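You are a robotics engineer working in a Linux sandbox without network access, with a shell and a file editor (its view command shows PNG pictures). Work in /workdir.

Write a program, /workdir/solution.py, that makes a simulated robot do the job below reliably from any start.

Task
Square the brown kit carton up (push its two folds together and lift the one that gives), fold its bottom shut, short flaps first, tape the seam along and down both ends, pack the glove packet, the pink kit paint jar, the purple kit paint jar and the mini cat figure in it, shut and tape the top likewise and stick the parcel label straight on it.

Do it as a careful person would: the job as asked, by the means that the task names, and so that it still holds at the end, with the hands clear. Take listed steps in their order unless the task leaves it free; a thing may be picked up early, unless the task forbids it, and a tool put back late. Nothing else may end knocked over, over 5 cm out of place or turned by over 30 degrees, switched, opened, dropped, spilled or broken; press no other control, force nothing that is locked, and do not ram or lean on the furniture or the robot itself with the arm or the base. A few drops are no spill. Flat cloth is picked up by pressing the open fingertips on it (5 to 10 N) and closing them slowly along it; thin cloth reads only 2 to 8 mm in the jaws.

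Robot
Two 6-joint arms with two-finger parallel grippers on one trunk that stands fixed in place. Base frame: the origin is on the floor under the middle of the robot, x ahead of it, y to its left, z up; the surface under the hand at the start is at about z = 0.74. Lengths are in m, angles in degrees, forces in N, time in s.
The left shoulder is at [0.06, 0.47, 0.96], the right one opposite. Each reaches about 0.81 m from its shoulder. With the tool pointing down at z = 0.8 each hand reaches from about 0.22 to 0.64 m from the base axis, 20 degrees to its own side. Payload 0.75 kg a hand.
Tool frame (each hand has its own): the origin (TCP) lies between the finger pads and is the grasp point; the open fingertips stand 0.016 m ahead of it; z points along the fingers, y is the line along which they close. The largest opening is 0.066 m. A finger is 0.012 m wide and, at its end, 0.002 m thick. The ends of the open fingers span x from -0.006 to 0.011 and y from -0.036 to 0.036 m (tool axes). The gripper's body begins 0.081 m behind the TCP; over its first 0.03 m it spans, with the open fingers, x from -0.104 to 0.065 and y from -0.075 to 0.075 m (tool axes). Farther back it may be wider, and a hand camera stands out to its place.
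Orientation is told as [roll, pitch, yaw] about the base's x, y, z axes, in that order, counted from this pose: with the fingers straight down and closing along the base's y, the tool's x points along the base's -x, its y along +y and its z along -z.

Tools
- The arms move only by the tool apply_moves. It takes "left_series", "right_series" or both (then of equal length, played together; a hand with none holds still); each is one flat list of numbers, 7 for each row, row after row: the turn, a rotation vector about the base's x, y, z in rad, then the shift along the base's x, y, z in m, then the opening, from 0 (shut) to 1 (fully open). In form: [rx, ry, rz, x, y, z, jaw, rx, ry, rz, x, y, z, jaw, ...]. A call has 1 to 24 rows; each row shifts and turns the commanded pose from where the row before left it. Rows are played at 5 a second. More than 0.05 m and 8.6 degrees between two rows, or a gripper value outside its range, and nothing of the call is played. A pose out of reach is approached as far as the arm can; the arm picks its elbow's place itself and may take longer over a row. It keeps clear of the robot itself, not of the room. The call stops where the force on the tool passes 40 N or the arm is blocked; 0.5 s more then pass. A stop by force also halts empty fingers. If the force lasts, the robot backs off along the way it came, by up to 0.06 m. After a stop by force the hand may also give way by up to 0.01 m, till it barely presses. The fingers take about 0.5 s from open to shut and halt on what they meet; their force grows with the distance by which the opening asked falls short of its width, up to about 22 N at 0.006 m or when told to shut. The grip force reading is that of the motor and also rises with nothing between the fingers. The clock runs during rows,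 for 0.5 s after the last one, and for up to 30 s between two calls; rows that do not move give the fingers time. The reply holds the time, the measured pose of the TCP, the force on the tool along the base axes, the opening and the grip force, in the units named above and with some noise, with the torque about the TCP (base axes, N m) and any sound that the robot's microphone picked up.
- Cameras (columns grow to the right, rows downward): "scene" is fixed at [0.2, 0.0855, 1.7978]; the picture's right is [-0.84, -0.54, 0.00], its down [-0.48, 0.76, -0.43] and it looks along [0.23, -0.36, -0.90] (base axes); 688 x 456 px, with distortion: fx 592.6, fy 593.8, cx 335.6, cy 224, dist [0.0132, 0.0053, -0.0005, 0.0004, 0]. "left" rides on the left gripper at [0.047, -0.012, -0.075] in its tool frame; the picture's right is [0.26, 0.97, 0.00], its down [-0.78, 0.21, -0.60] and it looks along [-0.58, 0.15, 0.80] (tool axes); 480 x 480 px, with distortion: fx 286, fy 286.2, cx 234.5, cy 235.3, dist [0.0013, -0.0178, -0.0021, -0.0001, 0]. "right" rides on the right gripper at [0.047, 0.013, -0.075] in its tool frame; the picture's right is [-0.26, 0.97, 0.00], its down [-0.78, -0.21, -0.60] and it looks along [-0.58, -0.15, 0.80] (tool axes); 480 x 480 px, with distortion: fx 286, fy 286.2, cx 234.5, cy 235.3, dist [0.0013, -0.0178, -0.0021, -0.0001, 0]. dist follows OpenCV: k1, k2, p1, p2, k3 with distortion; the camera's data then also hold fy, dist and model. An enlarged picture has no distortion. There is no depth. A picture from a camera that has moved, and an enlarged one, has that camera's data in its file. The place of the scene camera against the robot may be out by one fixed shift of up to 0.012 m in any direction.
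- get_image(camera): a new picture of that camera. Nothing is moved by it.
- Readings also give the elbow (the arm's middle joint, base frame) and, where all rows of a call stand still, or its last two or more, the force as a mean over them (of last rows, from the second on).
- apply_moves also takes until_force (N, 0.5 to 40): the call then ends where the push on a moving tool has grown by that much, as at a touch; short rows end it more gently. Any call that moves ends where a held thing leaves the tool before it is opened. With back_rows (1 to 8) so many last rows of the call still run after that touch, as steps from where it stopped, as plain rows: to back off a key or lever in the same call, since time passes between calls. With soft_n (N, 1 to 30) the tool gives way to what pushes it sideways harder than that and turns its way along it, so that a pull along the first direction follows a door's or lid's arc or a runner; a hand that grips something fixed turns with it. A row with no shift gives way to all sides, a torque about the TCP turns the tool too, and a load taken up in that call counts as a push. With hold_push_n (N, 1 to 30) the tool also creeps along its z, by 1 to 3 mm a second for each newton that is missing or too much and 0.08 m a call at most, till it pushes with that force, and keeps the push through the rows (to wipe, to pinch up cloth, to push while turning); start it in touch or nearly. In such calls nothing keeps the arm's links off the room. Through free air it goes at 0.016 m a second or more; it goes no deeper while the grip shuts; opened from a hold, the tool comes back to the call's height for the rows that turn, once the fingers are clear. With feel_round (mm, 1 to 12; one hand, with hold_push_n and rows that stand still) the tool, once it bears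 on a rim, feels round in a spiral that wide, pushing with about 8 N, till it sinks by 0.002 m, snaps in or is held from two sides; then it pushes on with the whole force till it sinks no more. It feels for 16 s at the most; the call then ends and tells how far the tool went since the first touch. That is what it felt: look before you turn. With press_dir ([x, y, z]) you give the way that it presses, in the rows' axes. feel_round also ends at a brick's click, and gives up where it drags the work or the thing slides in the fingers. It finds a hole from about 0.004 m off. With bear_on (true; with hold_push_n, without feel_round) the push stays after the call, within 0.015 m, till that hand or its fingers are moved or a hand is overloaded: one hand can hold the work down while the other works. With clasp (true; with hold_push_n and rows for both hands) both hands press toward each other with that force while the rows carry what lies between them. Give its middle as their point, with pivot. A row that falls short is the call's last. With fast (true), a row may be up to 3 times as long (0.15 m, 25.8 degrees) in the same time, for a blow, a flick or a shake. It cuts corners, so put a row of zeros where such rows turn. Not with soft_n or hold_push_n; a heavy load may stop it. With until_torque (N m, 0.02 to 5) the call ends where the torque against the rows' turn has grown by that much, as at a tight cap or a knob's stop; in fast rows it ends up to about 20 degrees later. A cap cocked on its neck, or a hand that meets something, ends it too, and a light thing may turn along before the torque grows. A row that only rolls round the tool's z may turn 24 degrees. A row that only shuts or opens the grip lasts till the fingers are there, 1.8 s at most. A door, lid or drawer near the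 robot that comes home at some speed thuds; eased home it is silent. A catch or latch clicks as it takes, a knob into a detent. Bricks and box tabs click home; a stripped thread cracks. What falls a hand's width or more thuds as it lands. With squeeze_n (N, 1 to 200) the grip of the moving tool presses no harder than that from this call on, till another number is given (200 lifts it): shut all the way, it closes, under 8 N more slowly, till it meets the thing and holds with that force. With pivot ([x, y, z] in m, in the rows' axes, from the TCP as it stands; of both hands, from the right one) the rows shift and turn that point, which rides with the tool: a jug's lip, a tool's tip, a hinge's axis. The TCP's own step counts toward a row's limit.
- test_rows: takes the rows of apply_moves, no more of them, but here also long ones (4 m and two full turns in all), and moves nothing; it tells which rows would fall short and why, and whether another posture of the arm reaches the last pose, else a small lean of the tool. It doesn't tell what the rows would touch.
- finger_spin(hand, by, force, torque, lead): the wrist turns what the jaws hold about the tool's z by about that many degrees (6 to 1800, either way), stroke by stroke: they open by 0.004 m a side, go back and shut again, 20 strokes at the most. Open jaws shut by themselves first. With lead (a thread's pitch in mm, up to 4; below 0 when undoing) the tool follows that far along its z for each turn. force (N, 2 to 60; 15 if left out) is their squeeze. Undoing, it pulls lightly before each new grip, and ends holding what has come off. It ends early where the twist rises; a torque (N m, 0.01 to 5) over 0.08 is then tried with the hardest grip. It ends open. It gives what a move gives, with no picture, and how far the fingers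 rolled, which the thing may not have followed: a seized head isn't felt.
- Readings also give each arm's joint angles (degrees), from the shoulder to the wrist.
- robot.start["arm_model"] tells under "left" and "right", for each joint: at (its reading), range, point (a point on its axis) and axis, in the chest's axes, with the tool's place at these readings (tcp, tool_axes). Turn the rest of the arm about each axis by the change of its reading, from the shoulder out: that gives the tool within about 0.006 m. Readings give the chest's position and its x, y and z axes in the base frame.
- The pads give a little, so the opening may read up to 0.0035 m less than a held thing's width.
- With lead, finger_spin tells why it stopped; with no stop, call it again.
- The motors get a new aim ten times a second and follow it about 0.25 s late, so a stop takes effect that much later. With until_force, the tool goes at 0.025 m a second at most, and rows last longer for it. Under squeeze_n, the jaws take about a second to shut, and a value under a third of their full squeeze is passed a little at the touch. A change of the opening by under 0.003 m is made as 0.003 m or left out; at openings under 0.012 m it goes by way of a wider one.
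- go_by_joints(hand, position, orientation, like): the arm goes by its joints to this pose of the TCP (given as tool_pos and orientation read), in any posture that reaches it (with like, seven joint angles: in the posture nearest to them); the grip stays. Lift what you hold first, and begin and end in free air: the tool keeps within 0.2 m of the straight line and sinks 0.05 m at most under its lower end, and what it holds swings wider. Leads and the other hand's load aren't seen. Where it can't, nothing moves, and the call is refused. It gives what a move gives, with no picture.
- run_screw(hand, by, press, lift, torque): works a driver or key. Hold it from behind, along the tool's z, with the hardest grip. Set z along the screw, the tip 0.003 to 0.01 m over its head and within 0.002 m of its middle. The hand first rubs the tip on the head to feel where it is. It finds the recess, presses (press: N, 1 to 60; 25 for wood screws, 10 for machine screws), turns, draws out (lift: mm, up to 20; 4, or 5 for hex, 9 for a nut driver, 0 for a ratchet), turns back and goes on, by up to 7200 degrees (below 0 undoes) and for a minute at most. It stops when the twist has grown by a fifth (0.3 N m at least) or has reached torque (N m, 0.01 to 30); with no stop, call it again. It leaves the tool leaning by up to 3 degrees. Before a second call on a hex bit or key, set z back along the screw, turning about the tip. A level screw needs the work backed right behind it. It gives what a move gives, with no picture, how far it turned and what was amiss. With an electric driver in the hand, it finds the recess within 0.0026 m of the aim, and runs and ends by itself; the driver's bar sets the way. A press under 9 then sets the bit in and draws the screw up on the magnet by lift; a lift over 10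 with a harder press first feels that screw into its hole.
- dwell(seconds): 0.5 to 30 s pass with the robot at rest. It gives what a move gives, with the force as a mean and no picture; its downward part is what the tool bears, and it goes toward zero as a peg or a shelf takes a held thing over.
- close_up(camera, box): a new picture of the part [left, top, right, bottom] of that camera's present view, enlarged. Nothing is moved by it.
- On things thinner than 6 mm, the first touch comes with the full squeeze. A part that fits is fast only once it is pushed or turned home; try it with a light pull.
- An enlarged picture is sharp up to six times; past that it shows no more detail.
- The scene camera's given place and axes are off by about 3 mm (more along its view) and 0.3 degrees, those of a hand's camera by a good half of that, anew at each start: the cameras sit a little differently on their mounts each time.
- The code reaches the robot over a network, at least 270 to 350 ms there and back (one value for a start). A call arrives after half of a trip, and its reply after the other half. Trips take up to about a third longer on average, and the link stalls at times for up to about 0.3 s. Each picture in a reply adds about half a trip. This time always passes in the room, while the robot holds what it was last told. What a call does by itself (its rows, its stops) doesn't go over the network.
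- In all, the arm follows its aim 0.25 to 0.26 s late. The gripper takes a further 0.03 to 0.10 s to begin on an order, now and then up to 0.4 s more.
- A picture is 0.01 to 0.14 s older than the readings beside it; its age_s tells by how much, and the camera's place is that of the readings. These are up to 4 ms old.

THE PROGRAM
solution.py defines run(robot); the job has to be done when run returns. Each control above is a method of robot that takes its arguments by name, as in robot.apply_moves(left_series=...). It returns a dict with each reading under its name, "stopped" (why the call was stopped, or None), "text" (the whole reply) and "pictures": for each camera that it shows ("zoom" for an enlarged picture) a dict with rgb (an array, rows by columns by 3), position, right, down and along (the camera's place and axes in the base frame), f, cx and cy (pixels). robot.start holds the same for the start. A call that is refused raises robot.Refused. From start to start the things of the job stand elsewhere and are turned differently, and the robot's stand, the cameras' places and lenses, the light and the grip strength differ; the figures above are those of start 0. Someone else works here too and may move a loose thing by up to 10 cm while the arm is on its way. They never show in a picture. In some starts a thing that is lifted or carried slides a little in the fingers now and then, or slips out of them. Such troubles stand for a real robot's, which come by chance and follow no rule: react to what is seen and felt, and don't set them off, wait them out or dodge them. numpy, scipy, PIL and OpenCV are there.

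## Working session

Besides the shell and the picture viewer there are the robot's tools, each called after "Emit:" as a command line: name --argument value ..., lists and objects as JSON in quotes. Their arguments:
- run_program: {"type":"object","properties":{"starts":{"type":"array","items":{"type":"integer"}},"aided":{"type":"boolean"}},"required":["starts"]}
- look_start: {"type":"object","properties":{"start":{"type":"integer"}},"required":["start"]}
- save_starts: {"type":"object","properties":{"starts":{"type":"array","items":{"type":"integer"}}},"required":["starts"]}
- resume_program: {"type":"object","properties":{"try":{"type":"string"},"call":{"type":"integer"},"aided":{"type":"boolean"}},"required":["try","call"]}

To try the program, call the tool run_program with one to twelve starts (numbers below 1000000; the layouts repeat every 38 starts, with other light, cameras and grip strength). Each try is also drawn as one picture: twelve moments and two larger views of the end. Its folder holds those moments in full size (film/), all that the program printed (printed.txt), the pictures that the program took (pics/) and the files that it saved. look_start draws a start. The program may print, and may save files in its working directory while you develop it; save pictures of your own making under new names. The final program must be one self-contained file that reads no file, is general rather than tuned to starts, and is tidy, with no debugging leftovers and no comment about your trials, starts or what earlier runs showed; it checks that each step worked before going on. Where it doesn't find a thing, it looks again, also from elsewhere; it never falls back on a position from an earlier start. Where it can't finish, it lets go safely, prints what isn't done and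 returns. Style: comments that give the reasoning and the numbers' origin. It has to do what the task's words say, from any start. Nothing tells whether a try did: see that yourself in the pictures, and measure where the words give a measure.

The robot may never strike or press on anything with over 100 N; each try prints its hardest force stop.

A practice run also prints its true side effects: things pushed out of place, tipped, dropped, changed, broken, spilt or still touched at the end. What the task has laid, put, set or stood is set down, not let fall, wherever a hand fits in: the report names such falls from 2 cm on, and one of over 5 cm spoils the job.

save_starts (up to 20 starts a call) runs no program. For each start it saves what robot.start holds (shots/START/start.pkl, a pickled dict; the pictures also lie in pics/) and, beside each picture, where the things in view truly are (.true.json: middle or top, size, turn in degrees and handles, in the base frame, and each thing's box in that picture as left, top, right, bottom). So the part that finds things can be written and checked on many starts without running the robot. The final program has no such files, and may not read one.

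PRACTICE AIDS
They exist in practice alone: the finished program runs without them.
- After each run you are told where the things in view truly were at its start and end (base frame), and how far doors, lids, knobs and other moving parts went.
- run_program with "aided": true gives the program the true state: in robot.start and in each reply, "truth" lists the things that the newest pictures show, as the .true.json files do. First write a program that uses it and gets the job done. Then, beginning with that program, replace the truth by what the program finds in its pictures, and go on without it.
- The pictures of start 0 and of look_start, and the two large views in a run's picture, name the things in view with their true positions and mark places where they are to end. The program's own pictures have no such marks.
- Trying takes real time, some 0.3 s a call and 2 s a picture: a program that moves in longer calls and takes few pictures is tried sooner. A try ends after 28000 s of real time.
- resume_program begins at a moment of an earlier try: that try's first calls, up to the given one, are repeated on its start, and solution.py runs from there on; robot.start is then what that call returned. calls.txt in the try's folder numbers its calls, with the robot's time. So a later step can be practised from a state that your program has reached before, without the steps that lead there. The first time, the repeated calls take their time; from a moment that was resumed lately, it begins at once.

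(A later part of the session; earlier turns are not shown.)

```bash
cd /workdir && cat src/k_job.py
```

```text
# ---------------------------------------------------------------- the job
# The gun reaches both ends and the seam only with the carton near one place and heading. It is
# turned over where both hands meet its long walls head on, and packed where the left hand
# comes down into it upright.

TAPING = (0.36, -0.115, 125)
CLASP = 0.078  # how far below the shut bottom the hands hold the carton: level with its weight
LABEL_LENGTH, LABEL_SPOT = 0.114, vec(0, -0.032, BOARD)  # beside the seam, as the leaflet shows

# The label as it is held over its spot: it hangs by 35 degrees, but for the third that follows the fingers.
LABEL = LOOKS[FEEDER][2][:2]
HANGING = pose(LABEL_SPOT + vec(-0.0125, 0, 0.074), rot(Y, -35) @ rot(Z, 90))
BENT_LABEL = [(colour, weight, points + np.outer(0.21 * np.minimum(points[:, 1] + 0.019, 0), Z)) for colour, weight, points in LABEL]


class Job(Opener):
    label_hold, label_fix = None, np.eye(4)

    def short_shut(self, *names, spare=0):
        """The long flaps jam on short ones that rest at 86 degrees or less."""
        return min(self.box.flaps[name] for name in names) > 88 + spare

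    def begin_bottom(self):
        if isinstance(self.box, Tube):
            self.stand_up(self.work_place(UPSIDE_DOWN)[1])
        else:
            self.pinch('right', 'left')
        if self.box.flaps['near'] < 30:
            # Pushed next to the wall that is held, the first flap squares the carton instead of shearing it.
            self.box.frame = self.box.frame @ pose(-X * sin(self.box.skew) * WIDTH / 2)
            self.box.skew = 0
            # The held flap is bent outward, or the short one would jam on it as the carton gives.
            self.move({'right': self.box.hinge('left', -8) @ inv(self.box.hinge('left', self.box.flaps['left'])) @ self.right.goal})
            self.box.flaps['left'] = -8
            self.fold('left', 'near', [0, 15, 30, 45, 60, 75, 90, 100], 0.063, (15, 5), -0.055 * Y)
        self.fold_short('left', 'near', 162, -0.03 * Y)
        self.let_go('right')
        self.box.flaps['left'] = 0

    def shut_bottom(self):
        def far():
            self.pinch('left', 'right', leans=(-24, -12, -34))
            self.fold_short('right', 'far', 157)
            self.let_go('left')

        # The first flap comes back up by 10 degrees when the second one is pressed in.
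        self.insist(self.begin_bottom, lambda: isinstance(self.box, Box) and self.short_shut('near', spare=8), 'a short bottom flap does not stay shut')
        self.insist(far, lambda: self.short_shut('far'), 'a short bottom flap does not stay shut')

    def station(self, z):
        """The place for taping, as near the middle as the things on the table let the carton turn."""
        x, ring = max(TAPING[0], self.front + 0.09), 0.142 * RING
        places = [standing(x - nearer, TAPING[1] - aside, z, TAPING[2]) for aside in (0, 0.015, 0.03, 0.05) for nearer in (0, 0.015)]
        return max(places, key=lambda K: min(gap(ring + (*K[:2, 3], TABLE + 0.03), self.things()), 0.01))

    def tape_end(self, station):
        def step():
            self.place_box(station, within=0.04)
            self.take_gun()
            self.tape()
            laid.append(True)
            self.return_gun()

        laid = []
        self.insist(step, lambda: laid and self.seam_taped(), 'the tape does not hold', 4)
        if self.gun_home is not None:  # it has slipped on its way back, and may not be needed again
            with suppress(Trouble):
                self.move_gun(self.gun_home)

    def seal(self):
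        """The gun only works up the end that is far from the left arm. So the carton is turned
        round after one strip, and a second one laps over the first."""
        station = self.station(self.box.frame[2, 3])
        self.insist(lambda: (self.place_box(station), self.fold_long()), lambda: min(self.box.flaps[name] for name in LONG) > 37,
                    'the long flaps do not fold', **dict.fromkeys(LONG, range(-70, 80, 4)))
        self.tape_end(station)
        self.box.frame = self.box.frame @ pose(R=rot(Z, 180))
        self.tape_end(station)

    def clasp(self, side, frame, pitch, off):
        """The open tool with its fingertips on a long wall; frame lies between the two hands."""
        out = SIDES[side][0]
        return frame @ fingers(out * (WIDTH / 2 + BOARD + off), -out * cos(pitch) - Z * sin(pitch), X if side == 'left' else -X)

    def flip_stations(self, frame):
        """The frames between the hands as the carton goes over, each with the fingers' pitch. They
        always point down by 12 degrees at the table, to keep the hands off it, and never by more."""
        start = frame @ pose(-CLASP * Z)
        (x, y), yaw = frame[:2, 3], heading(frame[:3, 0])
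        middle = standing(x + 0.02, y, 0.92, yaw)
        end = standing(x + 0.01, y, UPRIGHT - HEIGHT + CLASP + 0.008, yaw) @ pose(R=rot(Y, 180))
        rolls = [(middle @ pose(R=rot(Y, roll)), 12 * cos(roll)) for roll in range(0, 181, 15)]
        return [(start, 12), (shifted(start, 0.02 * Z), 12)] + rolls + [(end, -12)]

    def approach(self, side, frame):
        return [self.clasp(side, frame @ pose((rise - CLASP) * Z), 12, 0.02) for rise in (0.07, 0)]

    def flip_room(self, frame):
        stations = self.flip_stations(frame)
        paths = {side: self.approach(side, frame) + [self.clasp(side, *station, 0) for station in stations[3::3]]
                 + [self.clasp(side, *stations[-1], 0.03)] for side in HANDS}
        return min(self.rate(side, [path], self.things(), 0.06)[0] for side, path in paths.items())

    def swivel(self):
        def step():
            places = [standing(x, y, UPSIDE_DOWN, yaw) for yaw in (178, 190) for x in (0.38, 0.36, 0.34) for y in (-0.12, -0.14)]
            if max(map(self.flip_room, places)) < 0.008:
                self.park_gun()
            self.slide_box(max(places, key=lambda K: min(self.flip_room(K), 0.015)))

        self.insist(step, lambda: abs(wrap(heading(self.box.frame[:3, 0]) - 184)) < 16 and self.flip_room(self.box.frame) > 0.004,
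                    'there is no room to turn the carton over', 5)

    def flip(self):
        stations = self.flip_stations(self.box.frame)
        for side in HANDS:
            self.travel(side, self.approach(side, self.box.frame)[0], self.around(), 0.06)
        self.move({side: self.approach(side, self.box.frame)[1] for side in HANDS})
        self.settle(*HANDS)
        self.move({side: self.clasp(side, *stations[0], -0.009) for side in HANDS}, speed=0.04)
        self.move({side: [self.clasp(side, *station, -0.009) for station in stations[1:]] for side in HANDS}, speed=0.08, turn=25)
        self.lower(HANDS, 2.5, 0.02)
        self.move({side: self.clasp(side, shifted(stations[-1][0], -0.006 * Z), -12, 0.03) for side in HANDS}, speed=0.04)
        self.box = Box(standing(*stations[-1][0][:2, 3], UPRIGHT, heading(self.box.frame[:3, 0])))
        self.find_box()

    def fill(self):
        self.insist(self.splay, lambda: max(self.box.flaps[name] for name in LONG) < -35, 'the long flaps do not hang outward',
                    **dict.fromkeys(LONG, range(-72, 5, 4)))
        taping = self.station(UPRIGHT)
        self.place_box(taping, self.work_place(UPRIGHT)[1])
        self.pack()
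        self.place_box(taping)

    def shut_top(self):
        def step():
            self.pinch('left', 'left')
            for name in ('far', 'near'):
                if not self.short_shut(name):
                    self.fold_short('right', name, 152)
            self.let_go('left')

        self.insist(step, lambda: self.short_shut('far', 'near'), 'a short top flap does not stay shut')

    def on_label(self, frame, tilt, sign, aside, hanging):
        """The left tool on the free end of a label that runs along the frame's y. A hanging label
        follows the pads, so the fingers are then turned aside within their plane."""
        T = frame @ fingers(0 * X, Y * cos(tilt) - Z * sin(tilt), sign * Z)
        return turned(T, sign * T[:3, 1] if hanging else Z, aside, frame[:3, 3])

    def take_label(self):
        """Peels the label off by the end that juts out, and holds it over the carton."""
        def path(*way):
            T = self.on_label(self.places[FEEDER] @ pose((0, 0.016 - LABEL_LENGTH / 2, 0)), *way, False)
            peeled = shifted(T, 0.06 * (Z - self.places[FEEDER][:3, 1]))
            return [shifted(peeled, 0.08 * Z), peeled, shifted(T, -0.045 * T[:3, 2]), T]

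        def can_lay(way):  # also if the label should turn in the fingers
            self.label_hold = way[1:]
            return all(self.can_lay(pose(R=rot(Z, turn))) for turn in (-5, 5, 0))

        for attempt in range(5):
            groups = [list(filter(can_lay, product((20, 30), (1, -1), [aside]))) for aside in (0, -20, 20, -40, 40, -60)]
            if not attempt and max(self.rate('left', [path(*way) for way in group], self.around([FEEDER]), 0.025)[0] for group in groups) < 0.004:
                self.place_box(self.station(UPRIGHT), within=0.012)
                continue
            way = self.prefer('left', path, groups, self.around([FEEDER]), 0.025)
            self.travel('left', path(*way)[2], self.around(), 0.025)
            if self.check_place(None, FEEDER) is None:
                continue
            lifted, peeled, before, grip = path(*way)
            self.move({'left': before})
            self.settle('left')
            self.descend('left', grip, 0.04)
            self.grip('left', 0, rest=3, squeeze_n=200)
            self.move({'left': peeled}, speed=0.04)
            self.move({'left': lifted})
            self.label_hold = way[1:]
            self.left.load = at(inv(self.laying(32, 20, up=0.04)) @ self.box.frame @ HANGING, rectangle(-0.04, 0.04, -0.06, 0.06, 0, 0.012))
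            self.travel('left', self.laying(32, 20, up=0.04), self.around())
            feeder = self.places[FEEDER][:3, 3]
            if self.match(FEEDER, [self.look_down(feeder, 0.13)], feeder, 0.02)[0] < SURE[FEEDER]:
                self.places[EMPTY] = self.places.pop(FEEDER)
                return
            self.left.load = np.zeros((0, 3))
        raise Trouble('the label does not come off its feeder')

    def laying(self, angle, tilt, radius=0.096, up=0.0, back=0.0):
        """The left tool with the label rising at that angle from where its far end belongs."""
        tip = LABEL_SPOT + vec(radius * cos(angle) + back - LABEL_LENGTH / 2, 0, radius * sin(angle) + 0.003 + up)
        return self.on_label(self.box.frame @ self.label_fix @ standing(*tip, 90), tilt, *self.label_hold, True)

    def can_lay(self, fix):
        """Adopts this correction of the hand's poses over the carton, and tells whether they are reached."""
        self.label_fix = fix
        poses = [self.laying(32, 20, up=0.04), self.laying(1, 26), self.laying(1, 26, up=0.03, back=0.09)]
        return self.rate('left', [poses], self.things())[0] > 0.002

    def find_label(self, view, pattern, near):
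        score = lambda T: likeness([view], pattern, T)[0]
        offsets = product(*[np.arange(-0.018, 0.019, 0.006)] * 2, range(-20, 21, 4))
        guesses = sorted((slid(near, p) for p in offsets), key=score)[-3:]
        label = max((refine(score, guess, 3) for guess in guesses), key=score)
        return score(label), label

    def aim_label(self):
        """The label may have turned in the fingers, and the carton may have been moved."""
        for _ in range(3):
            self.settle('left')
            view, frame, fix = self.look_down(self.box.frame[:3, 3], 0.22), self.box.frame, self.label_fix
            score, label = self.find_label(view, BENT_LABEL, frame @ HANGING)
            sight = self.sight(view)
            box = sight.fit([self.box], {})
            if sight.believes(box) and sight.score(box) > sight.score(self.box) + 0.3:
                self.box = box
            if score > 0.35:  # its place along the carton hardly matters, and depends on how it hangs
                miss = inv(HANGING) @ inv(frame) @ label
                label = frame @ HANGING @ pose(miss[:3, 3] * X, miss[:3, :3])
                wanted = HANGING @ inv(label) @ frame @ fix
                any(self.can_lay(between(fix, wanted, share)) for share in (1, 0.6, 0.3, 0))
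            T = self.laying(32, 20, up=0.04)
            if norm((T - self.left.goal)[:3, 3]) < 0.003 and norm(turn_between(T, self.left.goal)) < 0.025:
                return
            self.travel('left', T, self.around())

    def stick_label(self):
        """The label hangs by 35 degrees, so its far end touches first and it is laid down about that.
        The right hand holds it while the left one draws its finger from the glue, and presses it on."""
        def dab(lean, aside, turn, x, rise):
            return self.box.frame @ fingers(LABEL_SPOT + vec(x, 0, rise), -(Z + Y * tan(lean) - X * tan(aside)), rot(Z, turn) @ X)

        self.aim_label()
        self.settle('left')
        self.left.load = np.zeros((0, 3))
        self.move({'left': [self.laying(*step) for step in ((32, 20, 0.094), (20, 22, 0.095), (10, 24), (1, 26))]}, speed=0.035)
        way = self.best('right', lambda *way: [dab(*way, -0.02, 0.04), dab(*way, -0.02, 0.015)],
                        product((10, 25, 35), (0, 15, 30), range(0, 360, 45)), self.around(LONG))
        self.travel('right', dab(*way, -0.02, 0.03), self.around(), 0)
        self.settle('right')
        self.move({'right': dab(*way, -0.02, -0.008)}, speed=0.04)
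        self.grip('left', 0.012, rest=2)
        self.move({'left': [self.laying(1, 26, up=0.007, back=back) for back in (0.012, 0.03)]}, speed=0.02)
        self.move({'left': self.laying(1, 26, up=0.03, back=0.09)})
        presses = [(x, rise) for x in (0.015, 0.045, -0.045) for rise in (0.015, -0.008, 0.015)]
        self.move({'right': [dab(*way, *spot) for spot in [(-0.02, 0.015)] + presses + [(-0.045, 0.05)]]}, speed=0.04)
        self.find_box()
        self.check_label()

    def check_label(self):
        spot = self.box.frame @ standing(*LABEL_SPOT, 90)
        score, label = self.find_label(self.overview, LABEL, spot)
        if score < 0.25 or abs(wrap(heading(label[:3, 0]) - heading(spot[:3, 0]))) > 6:
            raise Trouble('the label is not seen to lie straight on the carton')

    def give_up(self):
        """Sets down what the hands hold and takes them out of the way, as far as that can be done."""
        def set_down():
            for side, arm in self.arms.items():
                if len(arm.load) and (side == 'left' or self.gun_home is None):
                    self.lower([side], 2, 0.25)
                    self.release(side, OPENING)

        for step in (set_down, self.withdraw, self.put_back, lambda: self.go_home(*HANDS)):
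            with suppress(Exception):
                step()


def run(robot):
    job = Job(robot)
    stages = [('finding the things', [job.survey]),
              ('squaring the carton up', [job.make_room, job.square_up]),
              ('folding its bottom shut', [job.shut_bottom]),
              ('taping the bottom', [job.seal]),
              ('packing the four things', [job.swivel, job.flip, job.fill]),
              ('shutting and taping the top', [job.shut_top, job.seal]),
              ('sticking the label on straight', [job.take_label, job.stick_label]),
              ('putting back what was moved aside', [job.put_back])]
    for done, (_, steps) in enumerate(stages):
        try:
            for step in steps:
                step()
        except Exception as trouble:  # whatever the cause, the hands have to let go
            job.give_up()
            print(f"Stopped: {trouble}. Not done: {', '.join(name for name, _ in stages[done:])}.")
            return
    print('The carton is packed, taped and labelled.')
```

Emit:
run_program --starts '[232,233,234,235,236,237,238,239,240,241,242,243]'

```text
start 232: the program ran to its end; ended at 2068 s after 1021 calls; force stops 0; side effects: none; picture: runs/127_start232/film.png
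truly, at the start (base frame, m): glove packet middle [0.406, 0.068, 0.753], turned -18.0 degrees; brown kit carton inside top [0.427, -0.156, 0.818], turned -118.0 degrees; kit paint jar middle [0.506, 0.037, 0.765], turned -179.0 degrees; kit paint jar middle [0.345, 0.178, 0.765], turned 126.0 degrees; mini cat figure middle [0.316, 0.018, 0.778], turned 3.0 degrees; parcel label middle [0.479, 0.242, 0.815], turned -89.0 degrees; brown kit carton back bottom flap middle [0.319, -0.269, 0.751], turned to 0.0 degrees (shut 90.0, open 0.0); brown kit carton front bottom flap middle [0.388, -0.136, 0.742], turned to 0.0 degrees (shut 90.0, open 0.0); brown kit carton back wall middle [0.397, -0.31, 0.751], turned to 178.0 degrees (shut 90.0, open 0.0); brown kit carton left bottom flap middle [0.408, -0.106, 0.748], turned to 0.0 degrees (shut 90.0, open 0.0); brown kit carton left wall middle [0.483, -0.146, 0.748], turned to 2.0 degrees (shut 90.0, open 0.0); brown kit carton back top flap middle [0.476, -0.351, 0.751], turned to 0.0 degrees (shut 90.0, open 0.0); brown kit carton front top flap middle [0.545, -0.218, 0.742], turned to 0.0 degrees (shut 90.0, open 0.0); brown kit carton left top flap middle [0.558, -0.185, 0.748], turned to 0.0 degrees (shut 90.0, open 0.0); label feeder middle [0.505, 0.243, 0.777], turned -89.0 degrees; leaflet middle [0.762, -0.152, 0.873], turned -91.0 degrees
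truly, at the end (base frame, m): brown kit carton middle [0.296, -0.158, 0.792], turned 120.0 degrees; mini cat figure middle [0.365, -0.117, 0.782], turned 123.0 degrees; parcel label middle [0.394, -0.106, 0.846], turned -149.0 degrees; brown kit carton left top flap middle [0.397, -0.181, 0.838], turned to 92.4 degrees (shut 90.0, open 0.0); brown kit carton front top flap middle [0.329, -0.138, 0.843], turned to 90.3 degrees (shut 90.0, open 0.0); brown kit carton left wall middle [0.417, -0.213, 0.792], turned to 87.4 degrees (shut 90.0, open 0.0); label feeder middle [0.505, 0.243, 0.777], turned -89.0 degrees; brown kit carton right wall middle [0.304, -0.02, 0.792], turned to 87.4 degrees (shut 90.0, open 0.0); brown kit carton right top flap middle [0.325, -0.052, 0.838], turned to 91.0 degrees (shut 90.0, open 0.0); brown kit carton back top flap middle [0.393, -0.094, 0.843], turned to 90.3 degrees (shut 90.0, open 0.0); red tape gun middle [0.476, -0.624, 0.769], turned -9.0 degrees; brown kit carton back wall middle [0.425, -0.075, 0.792], turned to 92.6 degrees (shut 90.0, open 0.0)
truly, parts that move: brown kit carton back bottom flap turns from 90 (shut) to 0 (open) degrees: 0 at the start, -8 to 90.4 on the way, 90 at the end; brown kit carton front bottom flap turns from 90 (shut) to 0 (open) degrees: 0 at the start, -1.6 to 90.4 on the way, 90 at the end; brown kit carton back wall turns from 90 (shut) to 0 (open) degrees: 178 at the start, 45 to 178 on the way, 92.6 at the end; brown kit carton left bottom flap turns from 90 (shut) to 0 (open) degrees: 0 at the start, 0 to 153.6 on the way, 89.8 at the end; brown kit carton left wall turns from 90 (shut) to 0 (open) degrees: 2 at the start, 2 to 135 on the way, 87.4 at the end; brown kit carton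 back top flap turns from 90 (shut) to 0 (open) degrees: 0 at the start, -98.7 to 90.4 on the way, 90.3 at the end; brown kit carton front top flap turns from 90 (shut) to 0 (open) degrees: 0 at the start, -106.7 to 90.4 on the way, 90.3 at the end; brown kit carton left top flap turns from 90 (shut) to 0 (open) degrees: 0 at the start, -0.8 to 152.8 on the way, 92.4 at the end
The carton is packed, taped and labelled.

start 233: the simulator could not run this start; take another

start 234: the program ran to its end; ended at 1618 s after 812 calls; force stops 3, the hardest at 40 N; side effects: none; picture: runs/127_start234/film.png
truly, at the start (base frame, m): brown kit carton middle [0.396, -0.014, 0.742], turned -108.0 degrees; glove packet middle [0.352, 0.351, 0.753], turned 67.0 degrees; brown kit carton inside top [0.354, -0.001, 0.818], turned -108.0 degrees; kit paint jar middle [0.338, 0.231, 0.765], turned 96.0 degrees; kit paint jar middle [0.474, 0.252, 0.765], turned -142.0 degrees; mini cat figure middle [0.442, 0.175, 0.778], turned -100.0 degrees; parcel label middle [0.602, 0.171, 0.815], turned -111.0 degrees; brown kit carton back wall middle [0.351, -0.157, 0.751], turned to 178.0 degrees (shut 90.0, open 0.0); brown kit carton back bottom flap middle [0.266, -0.13, 0.751], turned to 0.0 degrees (shut 90.0, open 0.0); brown kit carton left wall middle [0.407, 0.019, 0.748], turned to 2.0 degrees (shut 90.0, open 0.0); brown kit carton front bottom flap middle [0.311, 0.013, 0.742], turned to 0.0 degrees (shut 90.0, open 0.0); brown kit carton left bottom flap middle [0.326, 0.045, 0.748], turned to 0.0 degrees (shut 90.0, open 0.0); brown kit carton back top flap middle [0.435, -0.184, 0.751], turned to 0.0 degrees (shut 90.0, open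 0.0); brown kit carton front top flap middle [0.481, -0.041, 0.742], turned to 0.0 degrees (shut 90.0, open 0.0); brown kit carton left top flap middle [0.488, -0.006, 0.748], turned to 0.0 degrees (shut 90.0, open 0.0); label feeder middle [0.627, 0.162, 0.777], turned -111.0 degrees
truly, at the end (base frame, m): brown kit carton middle [0.429, -0.086, 0.866], turned 117.0 degrees; glove packet middle [0.352, 0.351, 0.753], turned 67.0 degrees; brown kit carton inside top [0.361, -0.12, 0.911], turned 117.0 degrees; kit paint jar middle [0.338, 0.231, 0.765], turned 96.0 degrees; kit paint jar middle [0.474, 0.252, 0.765], turned -142.0 degrees; mini cat figure middle [0.442, 0.175, 0.778], turned -100.0 degrees; parcel label middle [0.602, 0.171, 0.815], turned -111.0 degrees; brown kit carton left bottom flap middle [0.394, -0.183, 0.911], turned to 93.8 degrees (shut 90.0, open 0.0); brown kit carton left wall middle [0.41, -0.217, 0.866], turned to 87.4 degrees (shut 90.0, open 0.0); brown kit carton back bottom flap middle [0.323, -0.132, 0.917], turned to 90.4 degrees (shut 90.0, open 0.0); brown kit carton back wall middle [0.289, -0.149, 0.866], turned to 92.6 degrees (shut 90.0, open 0.0); brown kit carton left top flap middle [0.41, -0.217, 0.782], turned to 0.0 degrees (shut 90.0, open 0.0); red tape gun middle [0.48, -0.52, 0.769], turned 42.0 degrees; brown kit carton front bottom flap middle [0.395, -0.103, 0.917], turned to 90.4 degrees (shut 90.0, open 0.0); brown kit carton back top flap middle [0.289, -0.149, 0.778], turned to 0.2 degrees (shut 90.0, open 0.0); brown kit carton right bottom flap middle [0.324, -0.052, 0.912], turned to 92.3 degrees (shut 90.0, open 0.0)
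truly, parts that move: brown kit carton back wall turns from 90 (shut) to 0 (open) degrees: 178 at the start, 45 to 178 on the way, 92.6 at the end; brown kit carton back bottom flap turns from 90 (shut) to 0 (open) degrees: 0 at the start, -7.9 to 90.4 on the way, 90.4 at the end; brown kit carton left wall turns from 90 (shut) to 0 (open) degrees: 2 at the start, 2 to 135 on the way, 87.4 at the end; brown kit carton front bottom flap turns from 90 (shut) to 0 (open) degrees: 0 at the start, -0.8 to 90.4 on the way, 90.4 at the end; brown kit carton left bottom flap turns from 90 (shut) to 0 (open) degrees: 0 at the start, 0 to 155.4 on the way, 93.8 at the end; brown kit carton back top flap turns from 90 (shut) to 0 (open) degrees: 0 at the start, -1 to 5.3 on the way, 0.2 at the end; brown kit carton front top flap turns from 90 (shut) to 0 (open) degrees: 0 at the start, -0.6 to 5.5 on the way, 0.7 at the end; brown kit carton left top flap turns from 90 (shut) to 0 (open) degrees: 0 at the start, 0 to 0 on the way, 0 at the end
Trying again, as the tape does not stick to the end of the carton.
Trying again, as the tape does not stick to the end of the carton.
Trying again, as the tape does not stick to the end of the carton.
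Trying again, as the tape does not stick to the end of the carton.
Stopped: the tape does not hold. Not done: taping the bottom, packing the four things, shutting and taping the top, sticking the label on straight, putting back what was moved aside.

start 235: the program ran to its end; ended at 2636 s after 1234 calls; force stops 0; side effects: none; picture: runs/127_start235/film.png
truly, at the start (base frame, m): brown kit carton middle [0.417, -0.251, 0.742], turned -78.0 degrees; glove packet middle [0.494, -0.038, 0.753], turned 94.0 degrees; brown kit carton inside top [0.374, -0.26, 0.818], turned -78.0 degrees; kit paint jar middle [0.52, 0.164, 0.765], turned -27.0 degrees; kit paint jar middle [0.62, -0.094, 0.765], turned -123.0 degrees; mini cat figure middle [0.375, 0.024, 0.778], turned 122.0 degrees; parcel label middle [0.617, 0.068, 0.815], turned -84.0 degrees; brown kit carton left bottom flap middle [0.327, -0.234, 0.748], turned to 0.0 degrees (shut 90.0, open 0.0); brown kit carton front bottom flap middle [0.33, -0.269, 0.742], turned to 0.0 degrees (shut 90.0, open 0.0); brown kit carton left wall middle [0.41, -0.216, 0.748], turned to 2.0 degrees (shut 90.0, open 0.0); brown kit carton back bottom flap middle [0.361, -0.416, 0.751], turned to 0.0 degrees (shut 90.0, open 0.0); brown kit carton back wall middle [0.448, -0.398, 0.751], turned to 178.0 degrees (shut 90.0, open 0.0); brown kit carton left top flap middle [0.493, -0.199, 0.748], turned to 0.0 degrees (shut 90.0, open 0.0); brown kit carton front top flap middle [0.504, -0.233, 0.742], turned to 0.0 degrees (shut 90.0, open 0.0); brown kit carton back top flap middle [0.535, -0.379, 0.751], turned to 0.0 degrees (shut 90.0, open 0.0)
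truly, at the end (base frame, m): brown kit carton middle [0.292, -0.161, 0.792], turned 117.0 degrees; mini cat figure middle [0.36, -0.127, 0.782], turned -56.0 degrees; parcel label middle [0.388, -0.112, 0.845], turned -153.0 degrees; brown kit carton left top flap middle [0.392, -0.189, 0.836], turned to 94.3 degrees (shut 90.0, open 0.0); brown kit carton front top flap middle [0.326, -0.144, 0.843], turned to 90.3 degrees (shut 90.0, open 0.0); brown kit carton left wall middle [0.411, -0.222, 0.792], turned to 87.5 degrees (shut 90.0, open 0.0); brown kit carton right wall middle [0.307, -0.024, 0.792], turned to 87.5 degrees (shut 90.0, open 0.0); brown kit carton right top flap middle [0.326, -0.057, 0.839], turned to 90.1 degrees (shut 90.0, open 0.0); brown kit carton back top flap middle [0.392, -0.102, 0.843], turned to 90.3 degrees (shut 90.0, open 0.0); red tape gun middle [0.51, -0.629, 0.769], turned 11.0 degrees; brown kit carton back wall middle [0.426, -0.085, 0.792], turned to 92.5 degrees (shut 90.0, open 0.0)
truly, parts that move: brown kit carton left bottom flap turns from 90 (shut) to 0 (open) degrees: 0 at the start, 0 to 158.4 on the way, 89.9 at the end; brown kit carton front bottom flap turns from 90 (shut) to 0 (open) degrees: 0 at the start, -1.2 to 90.5 on the way, 90 at the end; brown kit carton left wall turns from 90 (shut) to 0 (open) degrees: 2 at the start, 2 to 135 on the way, 87.5 at the end; brown kit carton back bottom flap turns from 90 (shut) to 0 (open) degrees: 0 at the start, -8 to 90.4 on the way, 90 at the end; brown kit carton back wall turns from 90 (shut) to 0 (open) degrees: 178 at the start, 45 to 178 on the way, 92.5 at the end; brown kit carton left top flap turns from 90 (shut) to 0 (open) degrees: 0 at the start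, -1.2 to 156.4 on the way, 94.3 at the end; brown kit carton front top flap turns from 90 (shut) to 0 (open) degrees: 0 at the start, -103.3 to 90.4 on the way, 90.3 at the end; brown kit carton back top flap turns from 90 (shut) to 0 (open) degrees: 0 at the start, -99.2 to 90.4 on the way, 90.3 at the end
The carton is packed, taped and labelled.

start 236: the program ran to its end; ended at 2126 s after 1060 calls; force stops 0; side effects: none; picture: runs/127_start236/film.png
truly, at the start (base frame, m): brown kit carton middle [0.433, -0.253, 0.742], turned -78.0 degrees; glove packet middle [0.405, -0.028, 0.753], turned -121.0 degrees; brown kit carton inside top [0.39, -0.263, 0.818], turned -78.0 degrees; kit paint jar middle [0.345, 0.146, 0.765], turned -37.0 degrees; kit paint jar middle [0.453, 0.15, 0.765], turned 31.0 degrees; mini cat figure middle [0.544, -0.041, 0.778], turned -8.0 degrees; parcel label middle [0.585, 0.077, 0.815], turned -78.0 degrees; brown kit carton left wall middle [0.426, -0.219, 0.748], turned to 2.0 degrees (shut 90.0, open 0.0); brown kit carton left bottom flap middle [0.343, -0.237, 0.748], turned to 0.0 degrees (shut 90.0, open 0.0); brown kit carton front bottom flap middle [0.346, -0.272, 0.742], turned to 0.0 degrees (shut 90.0, open 0.0); brown kit carton left top flap middle [0.509, -0.201, 0.748], turned to 0.0 degrees (shut 90.0, open 0.0); brown kit carton front top flap middle [0.52, -0.234, 0.742], turned to 0.0 degrees (shut 90.0, open 0.0); brown kit carton back wall middle [0.465, -0.4, 0.751], turned to 178.0 degrees (shut 90.0, open 0.0); brown kit carton back bottom flap middle [0.378, -0.419, 0.751], turned to 0.0 degrees (shut 90.0, open 0.0); brown kit carton back top flap middle [0.552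, -0.381, 0.751], turned to 0.0 degrees (shut 90.0, open 0.0); label feeder middle [0.611, 0.082, 0.777], turned -78.0 degrees
truly, at the end (base frame, m): brown kit carton middle [0.296, -0.155, 0.792], turned 117.0 degrees; mini cat figure middle [0.364, -0.122, 0.782], turned -67.0 degrees; parcel label middle [0.395, -0.107, 0.845], turned -153.0 degrees; brown kit carton left top flap middle [0.394, -0.184, 0.838], turned to 91.4 degrees (shut 90.0, open 0.0); brown kit carton left wall middle [0.413, -0.218, 0.792], turned to 87.4 degrees (shut 90.0, open 0.0); brown kit carton front top flap middle [0.33, -0.138, 0.843], turned to 90.3 degrees (shut 90.0, open 0.0); brown kit carton right wall middle [0.312, -0.018, 0.792], turned to 87.4 degrees (shut 90.0, open 0.0); brown kit carton right top flap middle [0.331, -0.051, 0.839], turned to 90.2 degrees (shut 90.0, open 0.0); brown kit carton back top flap middle [0.396, -0.098, 0.843], turned to 90.3 degrees (shut 90.0, open 0.0); red tape gun middle [0.47, -0.653, 0.769], turned 8.0 degrees; brown kit carton back wall middle [0.43, -0.08, 0.792], turned to 92.6 degrees (shut 90.0, open 0.0)
truly, parts that move: brown kit carton left wall turns from 90 (shut) to 0 (open) degrees: 2 at the start, 2 to 135 on the way, 87.4 at the end; brown kit carton left bottom flap turns from 90 (shut) to 0 (open) degrees: 0 at the start, 0 to 154 on the way, 90 at the end; brown kit carton front bottom flap turns from 90 (shut) to 0 (open) degrees: 0 at the start, -1.3 to 90.4 on the way, 90 at the end; brown kit carton left top flap turns from 90 (shut) to 0 (open) degrees: 0 at the start, -1.3 to 156.7 on the way, 91.4 at the end; brown kit carton front top flap turns from 90 (shut) to 0 (open) degrees: 0 at the start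, -103.1 to 90.4 on the way, 90.3 at the end; brown kit carton back wall turns from 90 (shut) to 0 (open) degrees: 178 at the start, 45 to 178 on the way, 92.6 at the end; brown kit carton back bottom flap turns from 90 (shut) to 0 (open) degrees: 0 at the start, -7.6 to 90.4 on the way, 90 at the end; brown kit carton back top flap turns from 90 (shut) to 0 (open) degrees: 0 at the start, -99.2 to 90.4 on the way, 90.3 at the end
The carton is packed, taped and labelled.

start 237: the program ran to its end; ended at 2411 s after 1153 calls; force stops 1, the hardest at 46 N; side effects: none; picture: runs/127_start237/film.png
truly, at the start (base frame, m): brown kit carton middle [0.443, -0.163, 0.742], turned -105.0 degrees; glove packet middle [0.293, 0.053, 0.753], turned -111.0 degrees; brown kit carton inside top [0.4, -0.151, 0.818], turned -105.0 degrees; kit paint jar middle [0.363, 0.148, 0.765], turned 179.0 degrees; kit paint jar middle [0.454, 0.163, 0.765], turned -75.0 degrees; mini cat figure middle [0.407, 0.045, 0.778], turned 51.0 degrees; parcel label middle [0.558, 0.132, 0.815], turned -62.0 degrees; label feeder middle [0.581, 0.144, 0.777], turned -62.0 degrees; brown kit carton left bottom flap middle [0.37, -0.107, 0.748], turned to 0.0 degrees (shut 90.0, open 0.0); brown kit carton front bottom flap middle [0.357, -0.14, 0.742], turned to 0.0 degrees (shut 90.0, open 0.0); brown kit carton back bottom flap middle [0.318, -0.285, 0.751], turned to 0.0 degrees (shut 90.0, open 0.0); brown kit carton left wall middle [0.452, -0.129, 0.748], turned to 2.0 degrees (shut 90.0, open 0.0); brown kit carton right bottom flap middle [0.313, -0.32, 0.744], turned to -0.0 degrees (shut 90.0, open 0.0); brown kit carton back wall middle [0.404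, -0.308, 0.751], turned to 178.0 degrees (shut 90.0, open 0.0); brown kit carton left top flap middle [0.534, -0.151, 0.748], turned to 0.0 degrees (shut 90.0, open 0.0); brown kit carton right wall middle [0.395, -0.342, 0.744], turned to 2.0 degrees (shut 90.0, open 0.0)
truly, at the end (base frame, m): brown kit carton middle [0.304, -0.157, 0.792], turned 127.0 degrees; mini cat figure middle [0.366, -0.108, 0.782], turned 134.0 degrees; parcel label middle [0.387, -0.096, 0.845], turned -143.0 degrees; brown kit carton right top flap middle [0.32, -0.048, 0.839], turned to 90.1 degrees (shut 90.0, open 0.0); brown kit carton right wall middle [0.296, -0.019, 0.792], turned to 87.4 degrees (shut 90.0, open 0.0); label feeder middle [0.581, 0.144, 0.777], turned -62.0 degrees; brown kit carton back top flap middle [0.392, -0.082, 0.843], turned to 90.3 degrees (shut 90.0, open 0.0); brown kit carton back wall middle [0.423, -0.059, 0.792], turned to 92.6 degrees (shut 90.0, open 0.0)
truly, parts that move: brown kit carton left bottom flap turns from 90 (shut) to 0 (open) degrees: 0 at the start, 0 to 154.9 on the way, 90.8 at the end; brown kit carton front bottom flap turns from 90 (shut) to 0 (open) degrees: 0 at the start, -0.5 to 90.4 on the way, 90 at the end; brown kit carton back bottom flap turns from 90 (shut) to 0 (open) degrees: 0 at the start, -7.7 to 90.5 on the way, 90 at the end; brown kit carton left wall turns from 90 (shut) to 0 (open) degrees: 2 at the start, 2 to 135 on the way, 87.4 at the end; brown kit carton right bottom flap turns from 90 (shut) to 0 (open) degrees: -0 at the start, -0 to 157.1 on the way, 89.7 at the end; brown kit carton back wall turns from 90 (shut) to 0 (open) degrees: 178 at the start, 45 to 178 on the way, 92.6 at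 the end; brown kit carton left top flap turns from 90 (shut) to 0 (open) degrees: 0 at the start, 0 to 156.5 on the way, 93.9 at the end; brown kit carton right wall turns from 90 (shut) to 0 (open) degrees: 2 at the start, 2 to 135 on the way, 87.4 at the end
Trying again, as the tape does not stick to the end of the carton.
The carton is packed, taped and labelled.

start 238: the program ran to its end; ended at 2055 s after 1054 calls; force stops 0; side effects: none; picture: runs/127_start238/film.png
truly, at the start (base frame, m): glove packet middle [0.38, 0.165, 0.753], turned 102.0 degrees; brown kit carton inside top [0.415, -0.138, 0.818], turned -110.0 degrees; kit paint jar middle [0.592, 0.019, 0.765], turned -49.0 degrees; kit paint jar middle [0.388, 0.039, 0.765], turned 171.0 degrees; mini cat figure middle [0.475, 0.086, 0.778], turned 109.0 degrees; parcel label middle [0.585, 0.148, 0.815], turned -68.0 degrees; brown kit carton front bottom flap middle [0.373, -0.123, 0.742], turned to 0.0 degrees (shut 90.0, open 0.0); brown kit carton left bottom flap middle [0.389, -0.091, 0.748], turned to 0.0 degrees (shut 90.0, open 0.0); brown kit carton back bottom flap middle [0.322, -0.264, 0.751], turned to 0.0 degrees (shut 90.0, open 0.0); brown kit carton left wall middle [0.468, -0.12, 0.748], turned to 2.0 degrees (shut 90.0, open 0.0); brown kit carton back wall middle [0.405, -0.294, 0.751], turned to 178.0 degrees (shut 90.0, open 0.0); label feeder middle [0.609, 0.158, 0.777], turned -68.0 degrees; brown kit carton left top flap middle [0.548, -0.15, 0.748], turned to 0.0 degrees (shut 90.0, open 0.0); brown kit carton front top flap middle [0.54, -0.184, 0.742], turned to 0.0 degrees (shut 90.0, open 0.0); brown kit carton back top flap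 middle [0.489, -0.325, 0.751], turned to 0.0 degrees (shut 90.0, open 0.0)
truly, at the end (base frame, m): brown kit carton middle [0.296, -0.154, 0.792], turned 118.0 degrees; mini cat figure middle [0.363, -0.118, 0.782], turned -57.0 degrees; parcel label middle [0.395, -0.104, 0.845], turned -151.0 degrees; brown kit carton left top flap middle [0.396, -0.181, 0.836], turned to 94.5 degrees (shut 90.0, open 0.0); brown kit carton left wall middle [0.415, -0.213, 0.792], turned to 87.8 degrees (shut 90.0, open 0.0); brown kit carton front top flap middle [0.329, -0.136, 0.843], turned to 90.3 degrees (shut 90.0, open 0.0); brown kit carton right wall middle [0.309, -0.016, 0.792], turned to 87.8 degrees (shut 90.0, open 0.0); brown kit carton right top flap middle [0.328, -0.049, 0.839], turned to 90.5 degrees (shut 90.0, open 0.0); brown kit carton back top flap middle [0.395, -0.094, 0.843], turned to 90.3 degrees (shut 90.0, open 0.0); label feeder middle [0.609, 0.158, 0.777], turned -68.0 degrees; brown kit carton back wall middle [0.428, -0.076, 0.792], turned to 92.2 degrees (shut 90.0, open 0.0)
truly, parts that move: brown kit carton front bottom flap turns from 90 (shut) to 0 (open) degrees: 0 at the start, -2.3 to 90.4 on the way, 90 at the end; brown kit carton left bottom flap turns from 90 (shut) to 0 (open) degrees: 0 at the start, -0.1 to 149.8 on the way, 89.7 at the end; brown kit carton back bottom flap turns from 90 (shut) to 0 (open) degrees: 0 at the start, -7.9 to 90.4 on the way, 90 at the end; brown kit carton left wall turns from 90 (shut) to 0 (open) degrees: 2 at the start, 2 to 135 on the way, 87.8 at the end; brown kit carton back wall turns from 90 (shut) to 0 (open) degrees: 178 at the start, 45 to 178 on the way, 92.2 at the end;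 brown kit carton left top flap turns from 90 (shut) to 0 (open) degrees: 0 at the start, 0 to 156.3 on the way, 94.5 at the end; brown kit carton front top flap turns from 90 (shut) to 0 (open) degrees: 0 at the start, -104.5 to 90.4 on the way, 90.3 at the end; brown kit carton back top flap turns from 90 (shut) to 0 (open) degrees: 0 at the start, -99.1 to 90.4 on the way, 90.3 at the end
The carton is packed, taped and labelled.

start 239: the program ran to its end; ended at 2287 s after 1087 calls; force stops 0; side effects: none; picture: runs/127_start239/film.png
truly, at the start (base frame, m): brown kit carton middle [0.372, -0.192, 0.742], turned -88.0 degrees; glove packet middle [0.438, 0.097, 0.753], turned 149.0 degrees; brown kit carton inside top [0.327, -0.194, 0.818], turned -88.0 degrees; kit paint jar middle [0.41, -0.016, 0.765], turned 34.0 degrees; kit paint jar middle [0.459, 0.191, 0.765], turned 15.0 degrees; mini cat figure middle [0.279, 0.001, 0.778], turned 65.0 degrees; parcel label middle [0.567, 0.134, 0.815], turned -72.0 degrees; brown kit carton back top flap middle [0.465, -0.34, 0.751], turned to 0.0 degrees (shut 90.0, open 0.0); brown kit carton back wall middle [0.376, -0.342, 0.751], turned to 178.0 degrees (shut 90.0, open 0.0); brown kit carton front top flap middle [0.46, -0.19, 0.742], turned to 0.0 degrees (shut 90.0, open 0.0); brown kit carton left top flap middle [0.455, -0.155, 0.748], turned to 0.0 degrees (shut 90.0, open 0.0); brown kit carton left wall middle [0.371, -0.157, 0.748], turned to 2.0 degrees (shut 90.0, open 0.0); brown kit carton back bottom flap middle [0.287, -0.345, 0.751], turned to 0.0 degrees (shut 90.0, open 0.0); label feeder middle [0.592, 0.142, 0.777], turned -72.0 degrees; brown kit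 carton front bottom flap middle [0.283, -0.195, 0.742], turned to 0.0 degrees (shut 90.0, open 0.0); brown kit carton left bottom flap middle [0.286, -0.16, 0.748], turned to 0.0 degrees (shut 90.0, open 0.0)
truly, at the end (base frame, m): brown kit carton middle [0.277, -0.159, 0.792], turned 116.0 degrees; mini cat figure middle [0.341, -0.129, 0.782], turned -57.0 degrees; parcel label middle [0.372, -0.114, 0.845], turned -155.0 degrees; brown kit carton left top flap middle [0.375, -0.19, 0.838], turned to 91.1 degrees (shut 90.0, open 0.0); brown kit carton left wall middle [0.393, -0.223, 0.792], turned to 87.4 degrees (shut 90.0, open 0.0); brown kit carton front top flap middle [0.311, -0.143, 0.843], turned to 90.3 degrees (shut 90.0, open 0.0); red tape gun middle [0.458, -0.591, 0.769], turned 27.0 degrees; brown kit carton back top flap middle [0.377, -0.103, 0.843], turned to 90.3 degrees (shut 90.0, open 0.0); brown kit carton right wall middle [0.295, -0.022, 0.792], turned to 87.4 degrees (shut 90.0, open 0.0); brown kit carton right top flap middle [0.313, -0.056, 0.839], turned to 90.3 degrees (shut 90.0, open 0.0); label feeder middle [0.592, 0.142, 0.777], turned -73.0 degrees; brown kit carton back wall middle [0.412, -0.086, 0.792], turned to 92.6 degrees (shut 90.0, open 0.0)
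truly, parts that move: brown kit carton back top flap turns from 90 (shut) to 0 (open) degrees: 0 at the start, -98.6 to 90.3 on the way, 90.3 at the end; brown kit carton back wall turns from 90 (shut) to 0 (open) degrees: 178 at the start, 45 to 178 on the way, 92.6 at the end; brown kit carton front top flap turns from 90 (shut) to 0 (open) degrees: 0 at the start, -106.3 to 90.4 on the way, 90.3 at the end; brown kit carton left top flap turns from 90 (shut) to 0 (open) degrees: 0 at the start, -1.4 to 154.6 on the way, 91.1 at the end; brown kit carton left wall turns from 90 (shut) to 0 (open) degrees: 2 at the start, 2 to 135 on the way, 87.4 at the end; brown kit carton back bottom flap turns from 90 (shut) to 0 (open) degrees: 0 at the start, -6.3 to 90.5 on the way, 90 at the end; brown kit carton front bottom flap turns from 90 (shut) to 0 (open) degrees: 0 at the start, -0.5 to 90.4 on the way, 90 at the end; brown kit carton left bottom flap turns from 90 (shut) to 0 (open) degrees: 0 at the start, 0 to 151.5 on the way, 89.7 at the end
The carton is packed, taped and labelled.

start 240: the simulator could not run this start; take another

start 241: the program ran to its end; ended at 1936 s after 977 calls; force stops 1, the hardest at 41 N; side effects: none; picture: runs/127_start241/film.png
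truly, at the start (base frame, m): brown kit carton middle [0.452, -0.154, 0.742], turned -112.0 degrees; glove packet middle [0.431, 0.08, 0.753], turned -43.0 degrees; brown kit carton inside top [0.411, -0.137, 0.818], turned -112.0 degrees; kit paint jar middle [0.597, 0.017, 0.765], turned 12.0 degrees; kit paint jar middle [0.448, 0.176, 0.765], turned -86.0 degrees; mini cat figure middle [0.32, -0.01, 0.778], turned 138.0 degrees; parcel label middle [0.561, 0.196, 0.815], turned -84.0 degrees; brown kit carton front bottom flap middle [0.37, -0.12, 0.742], turned to 0.0 degrees (shut 90.0, open 0.0); brown kit carton left bottom flap middle [0.387, -0.089, 0.748], turned to 0.0 degrees (shut 90.0, open 0.0); brown kit carton back bottom flap middle [0.313, -0.259, 0.751], turned to 0.0 degrees (shut 90.0, open 0.0); brown kit carton left wall middle [0.466, -0.122, 0.748], turned to 2.0 degrees (shut 90.0, open 0.0); brown kit carton back wall middle [0.395, -0.293, 0.751], turned to 178.0 degrees (shut 90.0, open 0.0); label feeder middle [0.587, 0.199, 0.777], turned -84.0 degrees; brown kit carton left top flap middle [0.544, -0.154, 0.748], turned to 0.0 degrees (shut 90.0, open 0.0); brown kit carton front top flap middle [0.535, -0.188, 0.742], turned to 0.0 degrees (shut 90.0, open 0.0); brown kit carton back top flap middle [0.477, -0.327, 0.751], turned to 0.0 degrees (shut 90.0, open 0.0)
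truly, at the end (base frame, m): brown kit carton middle [0.293, -0.148, 0.792], turned 115.0 degrees; mini cat figure middle [0.366, -0.114, 0.782], turned -60.0 degrees; parcel label middle [0.391, -0.099, 0.845], turned -154.0 degrees; brown kit carton left top flap middle [0.391, -0.179, 0.837], turned to 92.7 degrees (shut 90.0, open 0.0); brown kit carton left wall middle [0.409, -0.213, 0.792], turned to 87.4 degrees (shut 90.0, open 0.0); brown kit carton front top flap middle [0.328, -0.131, 0.843], turned to 90.3 degrees (shut 90.0, open 0.0); brown kit carton right wall middle [0.314, -0.011, 0.792], turned to 87.4 degrees (shut 90.0, open 0.0); brown kit carton right top flap middle [0.331, -0.045, 0.837], turned to 93.8 degrees (shut 90.0, open 0.0); brown kit carton back top flap middle [0.395, -0.093, 0.843], turned to 90.4 degrees (shut 90.0, open 0.0); label feeder middle [0.587, 0.199, 0.777], turned -84.0 degrees; red tape gun middle [0.59, -0.501, 0.769], turned 8.0 degrees; brown kit carton back wall middle [0.429, -0.076, 0.792], turned to 92.6 degrees (shut 90.0, open 0.0)
truly, parts that move: brown kit carton front bottom flap turns from 90 (shut) to 0 (open) degrees: 0 at the start, -1.3 to 90.4 on the way, 90 at the end; brown kit carton left bottom flap turns from 90 (shut) to 0 (open) degrees: 0 at the start, 0 to 145.5 on the way, 89.7 at the end; brown kit carton back bottom flap turns from 90 (shut) to 0 (open) degrees: 0 at the start, -7.8 to 90.4 on the way, 90 at the end; brown kit carton left wall turns from 90 (shut) to 0 (open) degrees: 2 at the start, 2 to 135 on the way, 87.4 at the end; brown kit carton back wall turns from 90 (shut) to 0 (open) degrees: 178 at the start, 45 to 178 on the way, 92.6 at the end; brown kit carton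 left top flap turns from 90 (shut) to 0 (open) degrees: 0 at the start, -1.8 to 155.6 on the way, 92.7 at the end; brown kit carton front top flap turns from 90 (shut) to 0 (open) degrees: 0 at the start, -102.5 to 90.4 on the way, 90.3 at the end; brown kit carton back top flap turns from 90 (shut) to 0 (open) degrees: 0 at the start, -102.1 to 90.4 on the way, 90.4 at the end
The carton is packed, taped and labelled.

start 242: the simulator could not run this start; take another

start 243: the program ran to its end; ended at 2095 s after 1078 calls; force stops 0; side effects: none; picture: runs/127_start243/film.png
truly, at the start (base frame, m): brown kit carton middle [0.443, -0.274, 0.742], turned -100.0 degrees; glove packet middle [0.524, 0.24, 0.753], turned -35.0 degrees; brown kit carton inside top [0.399, -0.266, 0.818], turned -100.0 degrees; kit paint jar middle [0.543, -0.066, 0.765], turned -164.0 degrees; kit paint jar middle [0.409, -0.051, 0.765], turned 119.0 degrees; mini cat figure middle [0.633, -0.126, 0.778], turned -2.0 degrees; parcel label middle [0.598, 0.078, 0.815], turned -114.0 degrees; brown kit carton back wall middle [0.417, -0.421, 0.751], turned to 178.0 degrees (shut 90.0, open 0.0); brown kit carton back bottom flap middle [0.33, -0.406, 0.751], turned to 0.0 degrees (shut 90.0, open 0.0); brown kit carton back top flap middle [0.505, -0.436, 0.751], turned to 0.0 degrees (shut 90.0, open 0.0); label feeder middle [0.621, 0.067, 0.777], turned -114.0 degrees; brown kit carton left wall middle [0.449, -0.239, 0.748], turned to 2.0 degrees (shut 90.0, open 0.0); brown kit carton front bottom flap middle [0.355, -0.259, 0.742], turned to 0.0 degrees (shut 90.0, open 0.0); brown kit carton left bottom flap middle [0.365, -0.225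, 0.748], turned to 0.0 degrees (shut 90.0, open 0.0); brown kit carton front top flap middle [0.53, -0.289, 0.742], turned to 0.0 degrees (shut 90.0, open 0.0); brown kit carton left top flap middle [0.533, -0.253, 0.748], turned to 0.0 degrees (shut 90.0, open 0.0)
truly, at the end (base frame, m): brown kit carton middle [0.29, -0.156, 0.792], turned 117.0 degrees; mini cat figure middle [0.362, -0.117, 0.782], turned -35.0 degrees; parcel label middle [0.386, -0.108, 0.845], turned -154.0 degrees; brown kit carton left top flap middle [0.389, -0.185, 0.836], turned to 94.3 degrees (shut 90.0, open 0.0); brown kit carton left wall middle [0.408, -0.218, 0.792], turned to 87.7 degrees (shut 90.0, open 0.0); brown kit carton front top flap middle [0.324, -0.138, 0.843], turned to 90.4 degrees (shut 90.0, open 0.0); brown kit carton right wall middle [0.307, -0.019, 0.792], turned to 87.7 degrees (shut 90.0, open 0.0); brown kit carton right top flap middle [0.325, -0.052, 0.837], turned to 93.9 degrees (shut 90.0, open 0.0); brown kit carton back top flap middle [0.39, -0.099, 0.843], turned to 90.4 degrees (shut 90.0, open 0.0); red tape gun middle [0.537, -0.619, 0.769], turned 21.0 degrees; brown kit carton back wall middle [0.424, -0.081, 0.792], turned to 92.3 degrees (shut 90.0, open 0.0)
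truly, parts that move: brown kit carton back wall turns from 90 (shut) to 0 (open) degrees: 178 at the start, 45 to 178 on the way, 92.3 at the end; brown kit carton back bottom flap turns from 90 (shut) to 0 (open) degrees: 0 at the start, -7.8 to 90.4 on the way, 90 at the end; brown kit carton back top flap turns from 90 (shut) to 0 (open) degrees: 0 at the start, -99 to 90.5 on the way, 90.4 at the end; brown kit carton left wall turns from 90 (shut) to 0 (open) degrees: 2 at the start, 2 to 135 on the way, 87.7 at the end; brown kit carton front bottom flap turns from 90 (shut) to 0 (open) degrees: 0 at the start, -4.2 to 90.5 on the way, 90 at the end; brown kit carton left bottom flap turns from 90 (shut) to 0 (open) degrees: 0 at the start, 0 to 157.5 on the way, 92 at the end; brown kit carton front top flap turns from 90 (shut) to 0 (open) degrees: 0 at the start, -102.9 to 90.4 on the way, 90.4 at the end; brown kit carton left top flap turns from 90 (shut) to 0 (open) degrees: 0 at the start, -0.6 to 155.8 on the way, 94.3 at the end
The carton is packed, taped and labelled.
```

```bash
cd /workdir && cp solution.py old/final_127.py && rm -rf old/src_b127 && cp -r src old/src_b127; ls runs/127_start234 runs/127_start234/film; ls runs/127_start234/pics | grep png | tr '\n' ' '; head -5 runs/127_start234/calls.txt | cut -c1-300
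```

```text
runs/127_start234:
calls.txt
film
film.png
pics
printed.txt
solution.py

runs/127_start234/film:
00_0s.png
01_35s.png
02_85s.png
03_130s.png
04_224s.png
05_373s.png
06_573s.png
07_789s.png
08_974s.png
09_1139s.png
10_1404s.png
11_1618s.png
000_left.png 000_right.png 000_scene.png 003_scene.png 004_zoom.png 005_zoom.png 008_left.png 010_left.png 013_left.png 016_left.png 018_left.png 021_left.png 023_left.png 027_left.png 030_left.png 034_right.png 036_right.png 040_right.png 044_right.png 048_right.png 051_right.png 056_zoom.png 058_left.png 061_left.png 063_left.png 066_left.png 069_scene.png 070_zoom.png 071_zoom.png 074_left.png 076_left.png 079_left.png 081_left.png 084_left.png 086_left.png 088_left.png 092_left.png 095_left.png 098_right.png 101_right.png 103_right.png 107_right.png 111_right.png 113_right.png 115_zoom.png 118_left.png 120_left.png 122_left.png 125_left.png 127_zoom.png 130_left.png 132_left.png 134_left.png 137_left.png 139_zoom.png 142_left.png 144_left.png 146_left.png 149_left.png 169_zoom.png 224_zoom.png 276_zoom.png 309_zoom.png 318_zoom.png 364_zoom.png 370_right.png 379_zoom.png 446_zoom.png 463_zoom.png 477_zoom.png 481_right.png 492_zoom.png 579_zoom.png 582_right.png 593_zoom.png 675_zoom.png 679_right.png 687_zoom.png 773_zoom.png 775_right.png 786_zoom.png 871_zoom.png 1 1.5 s go_by_joints
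2 3.8 s go_by_joints
3 4.2 s get_image
4 4.7 s close_up
5 5.3 s close_up
```

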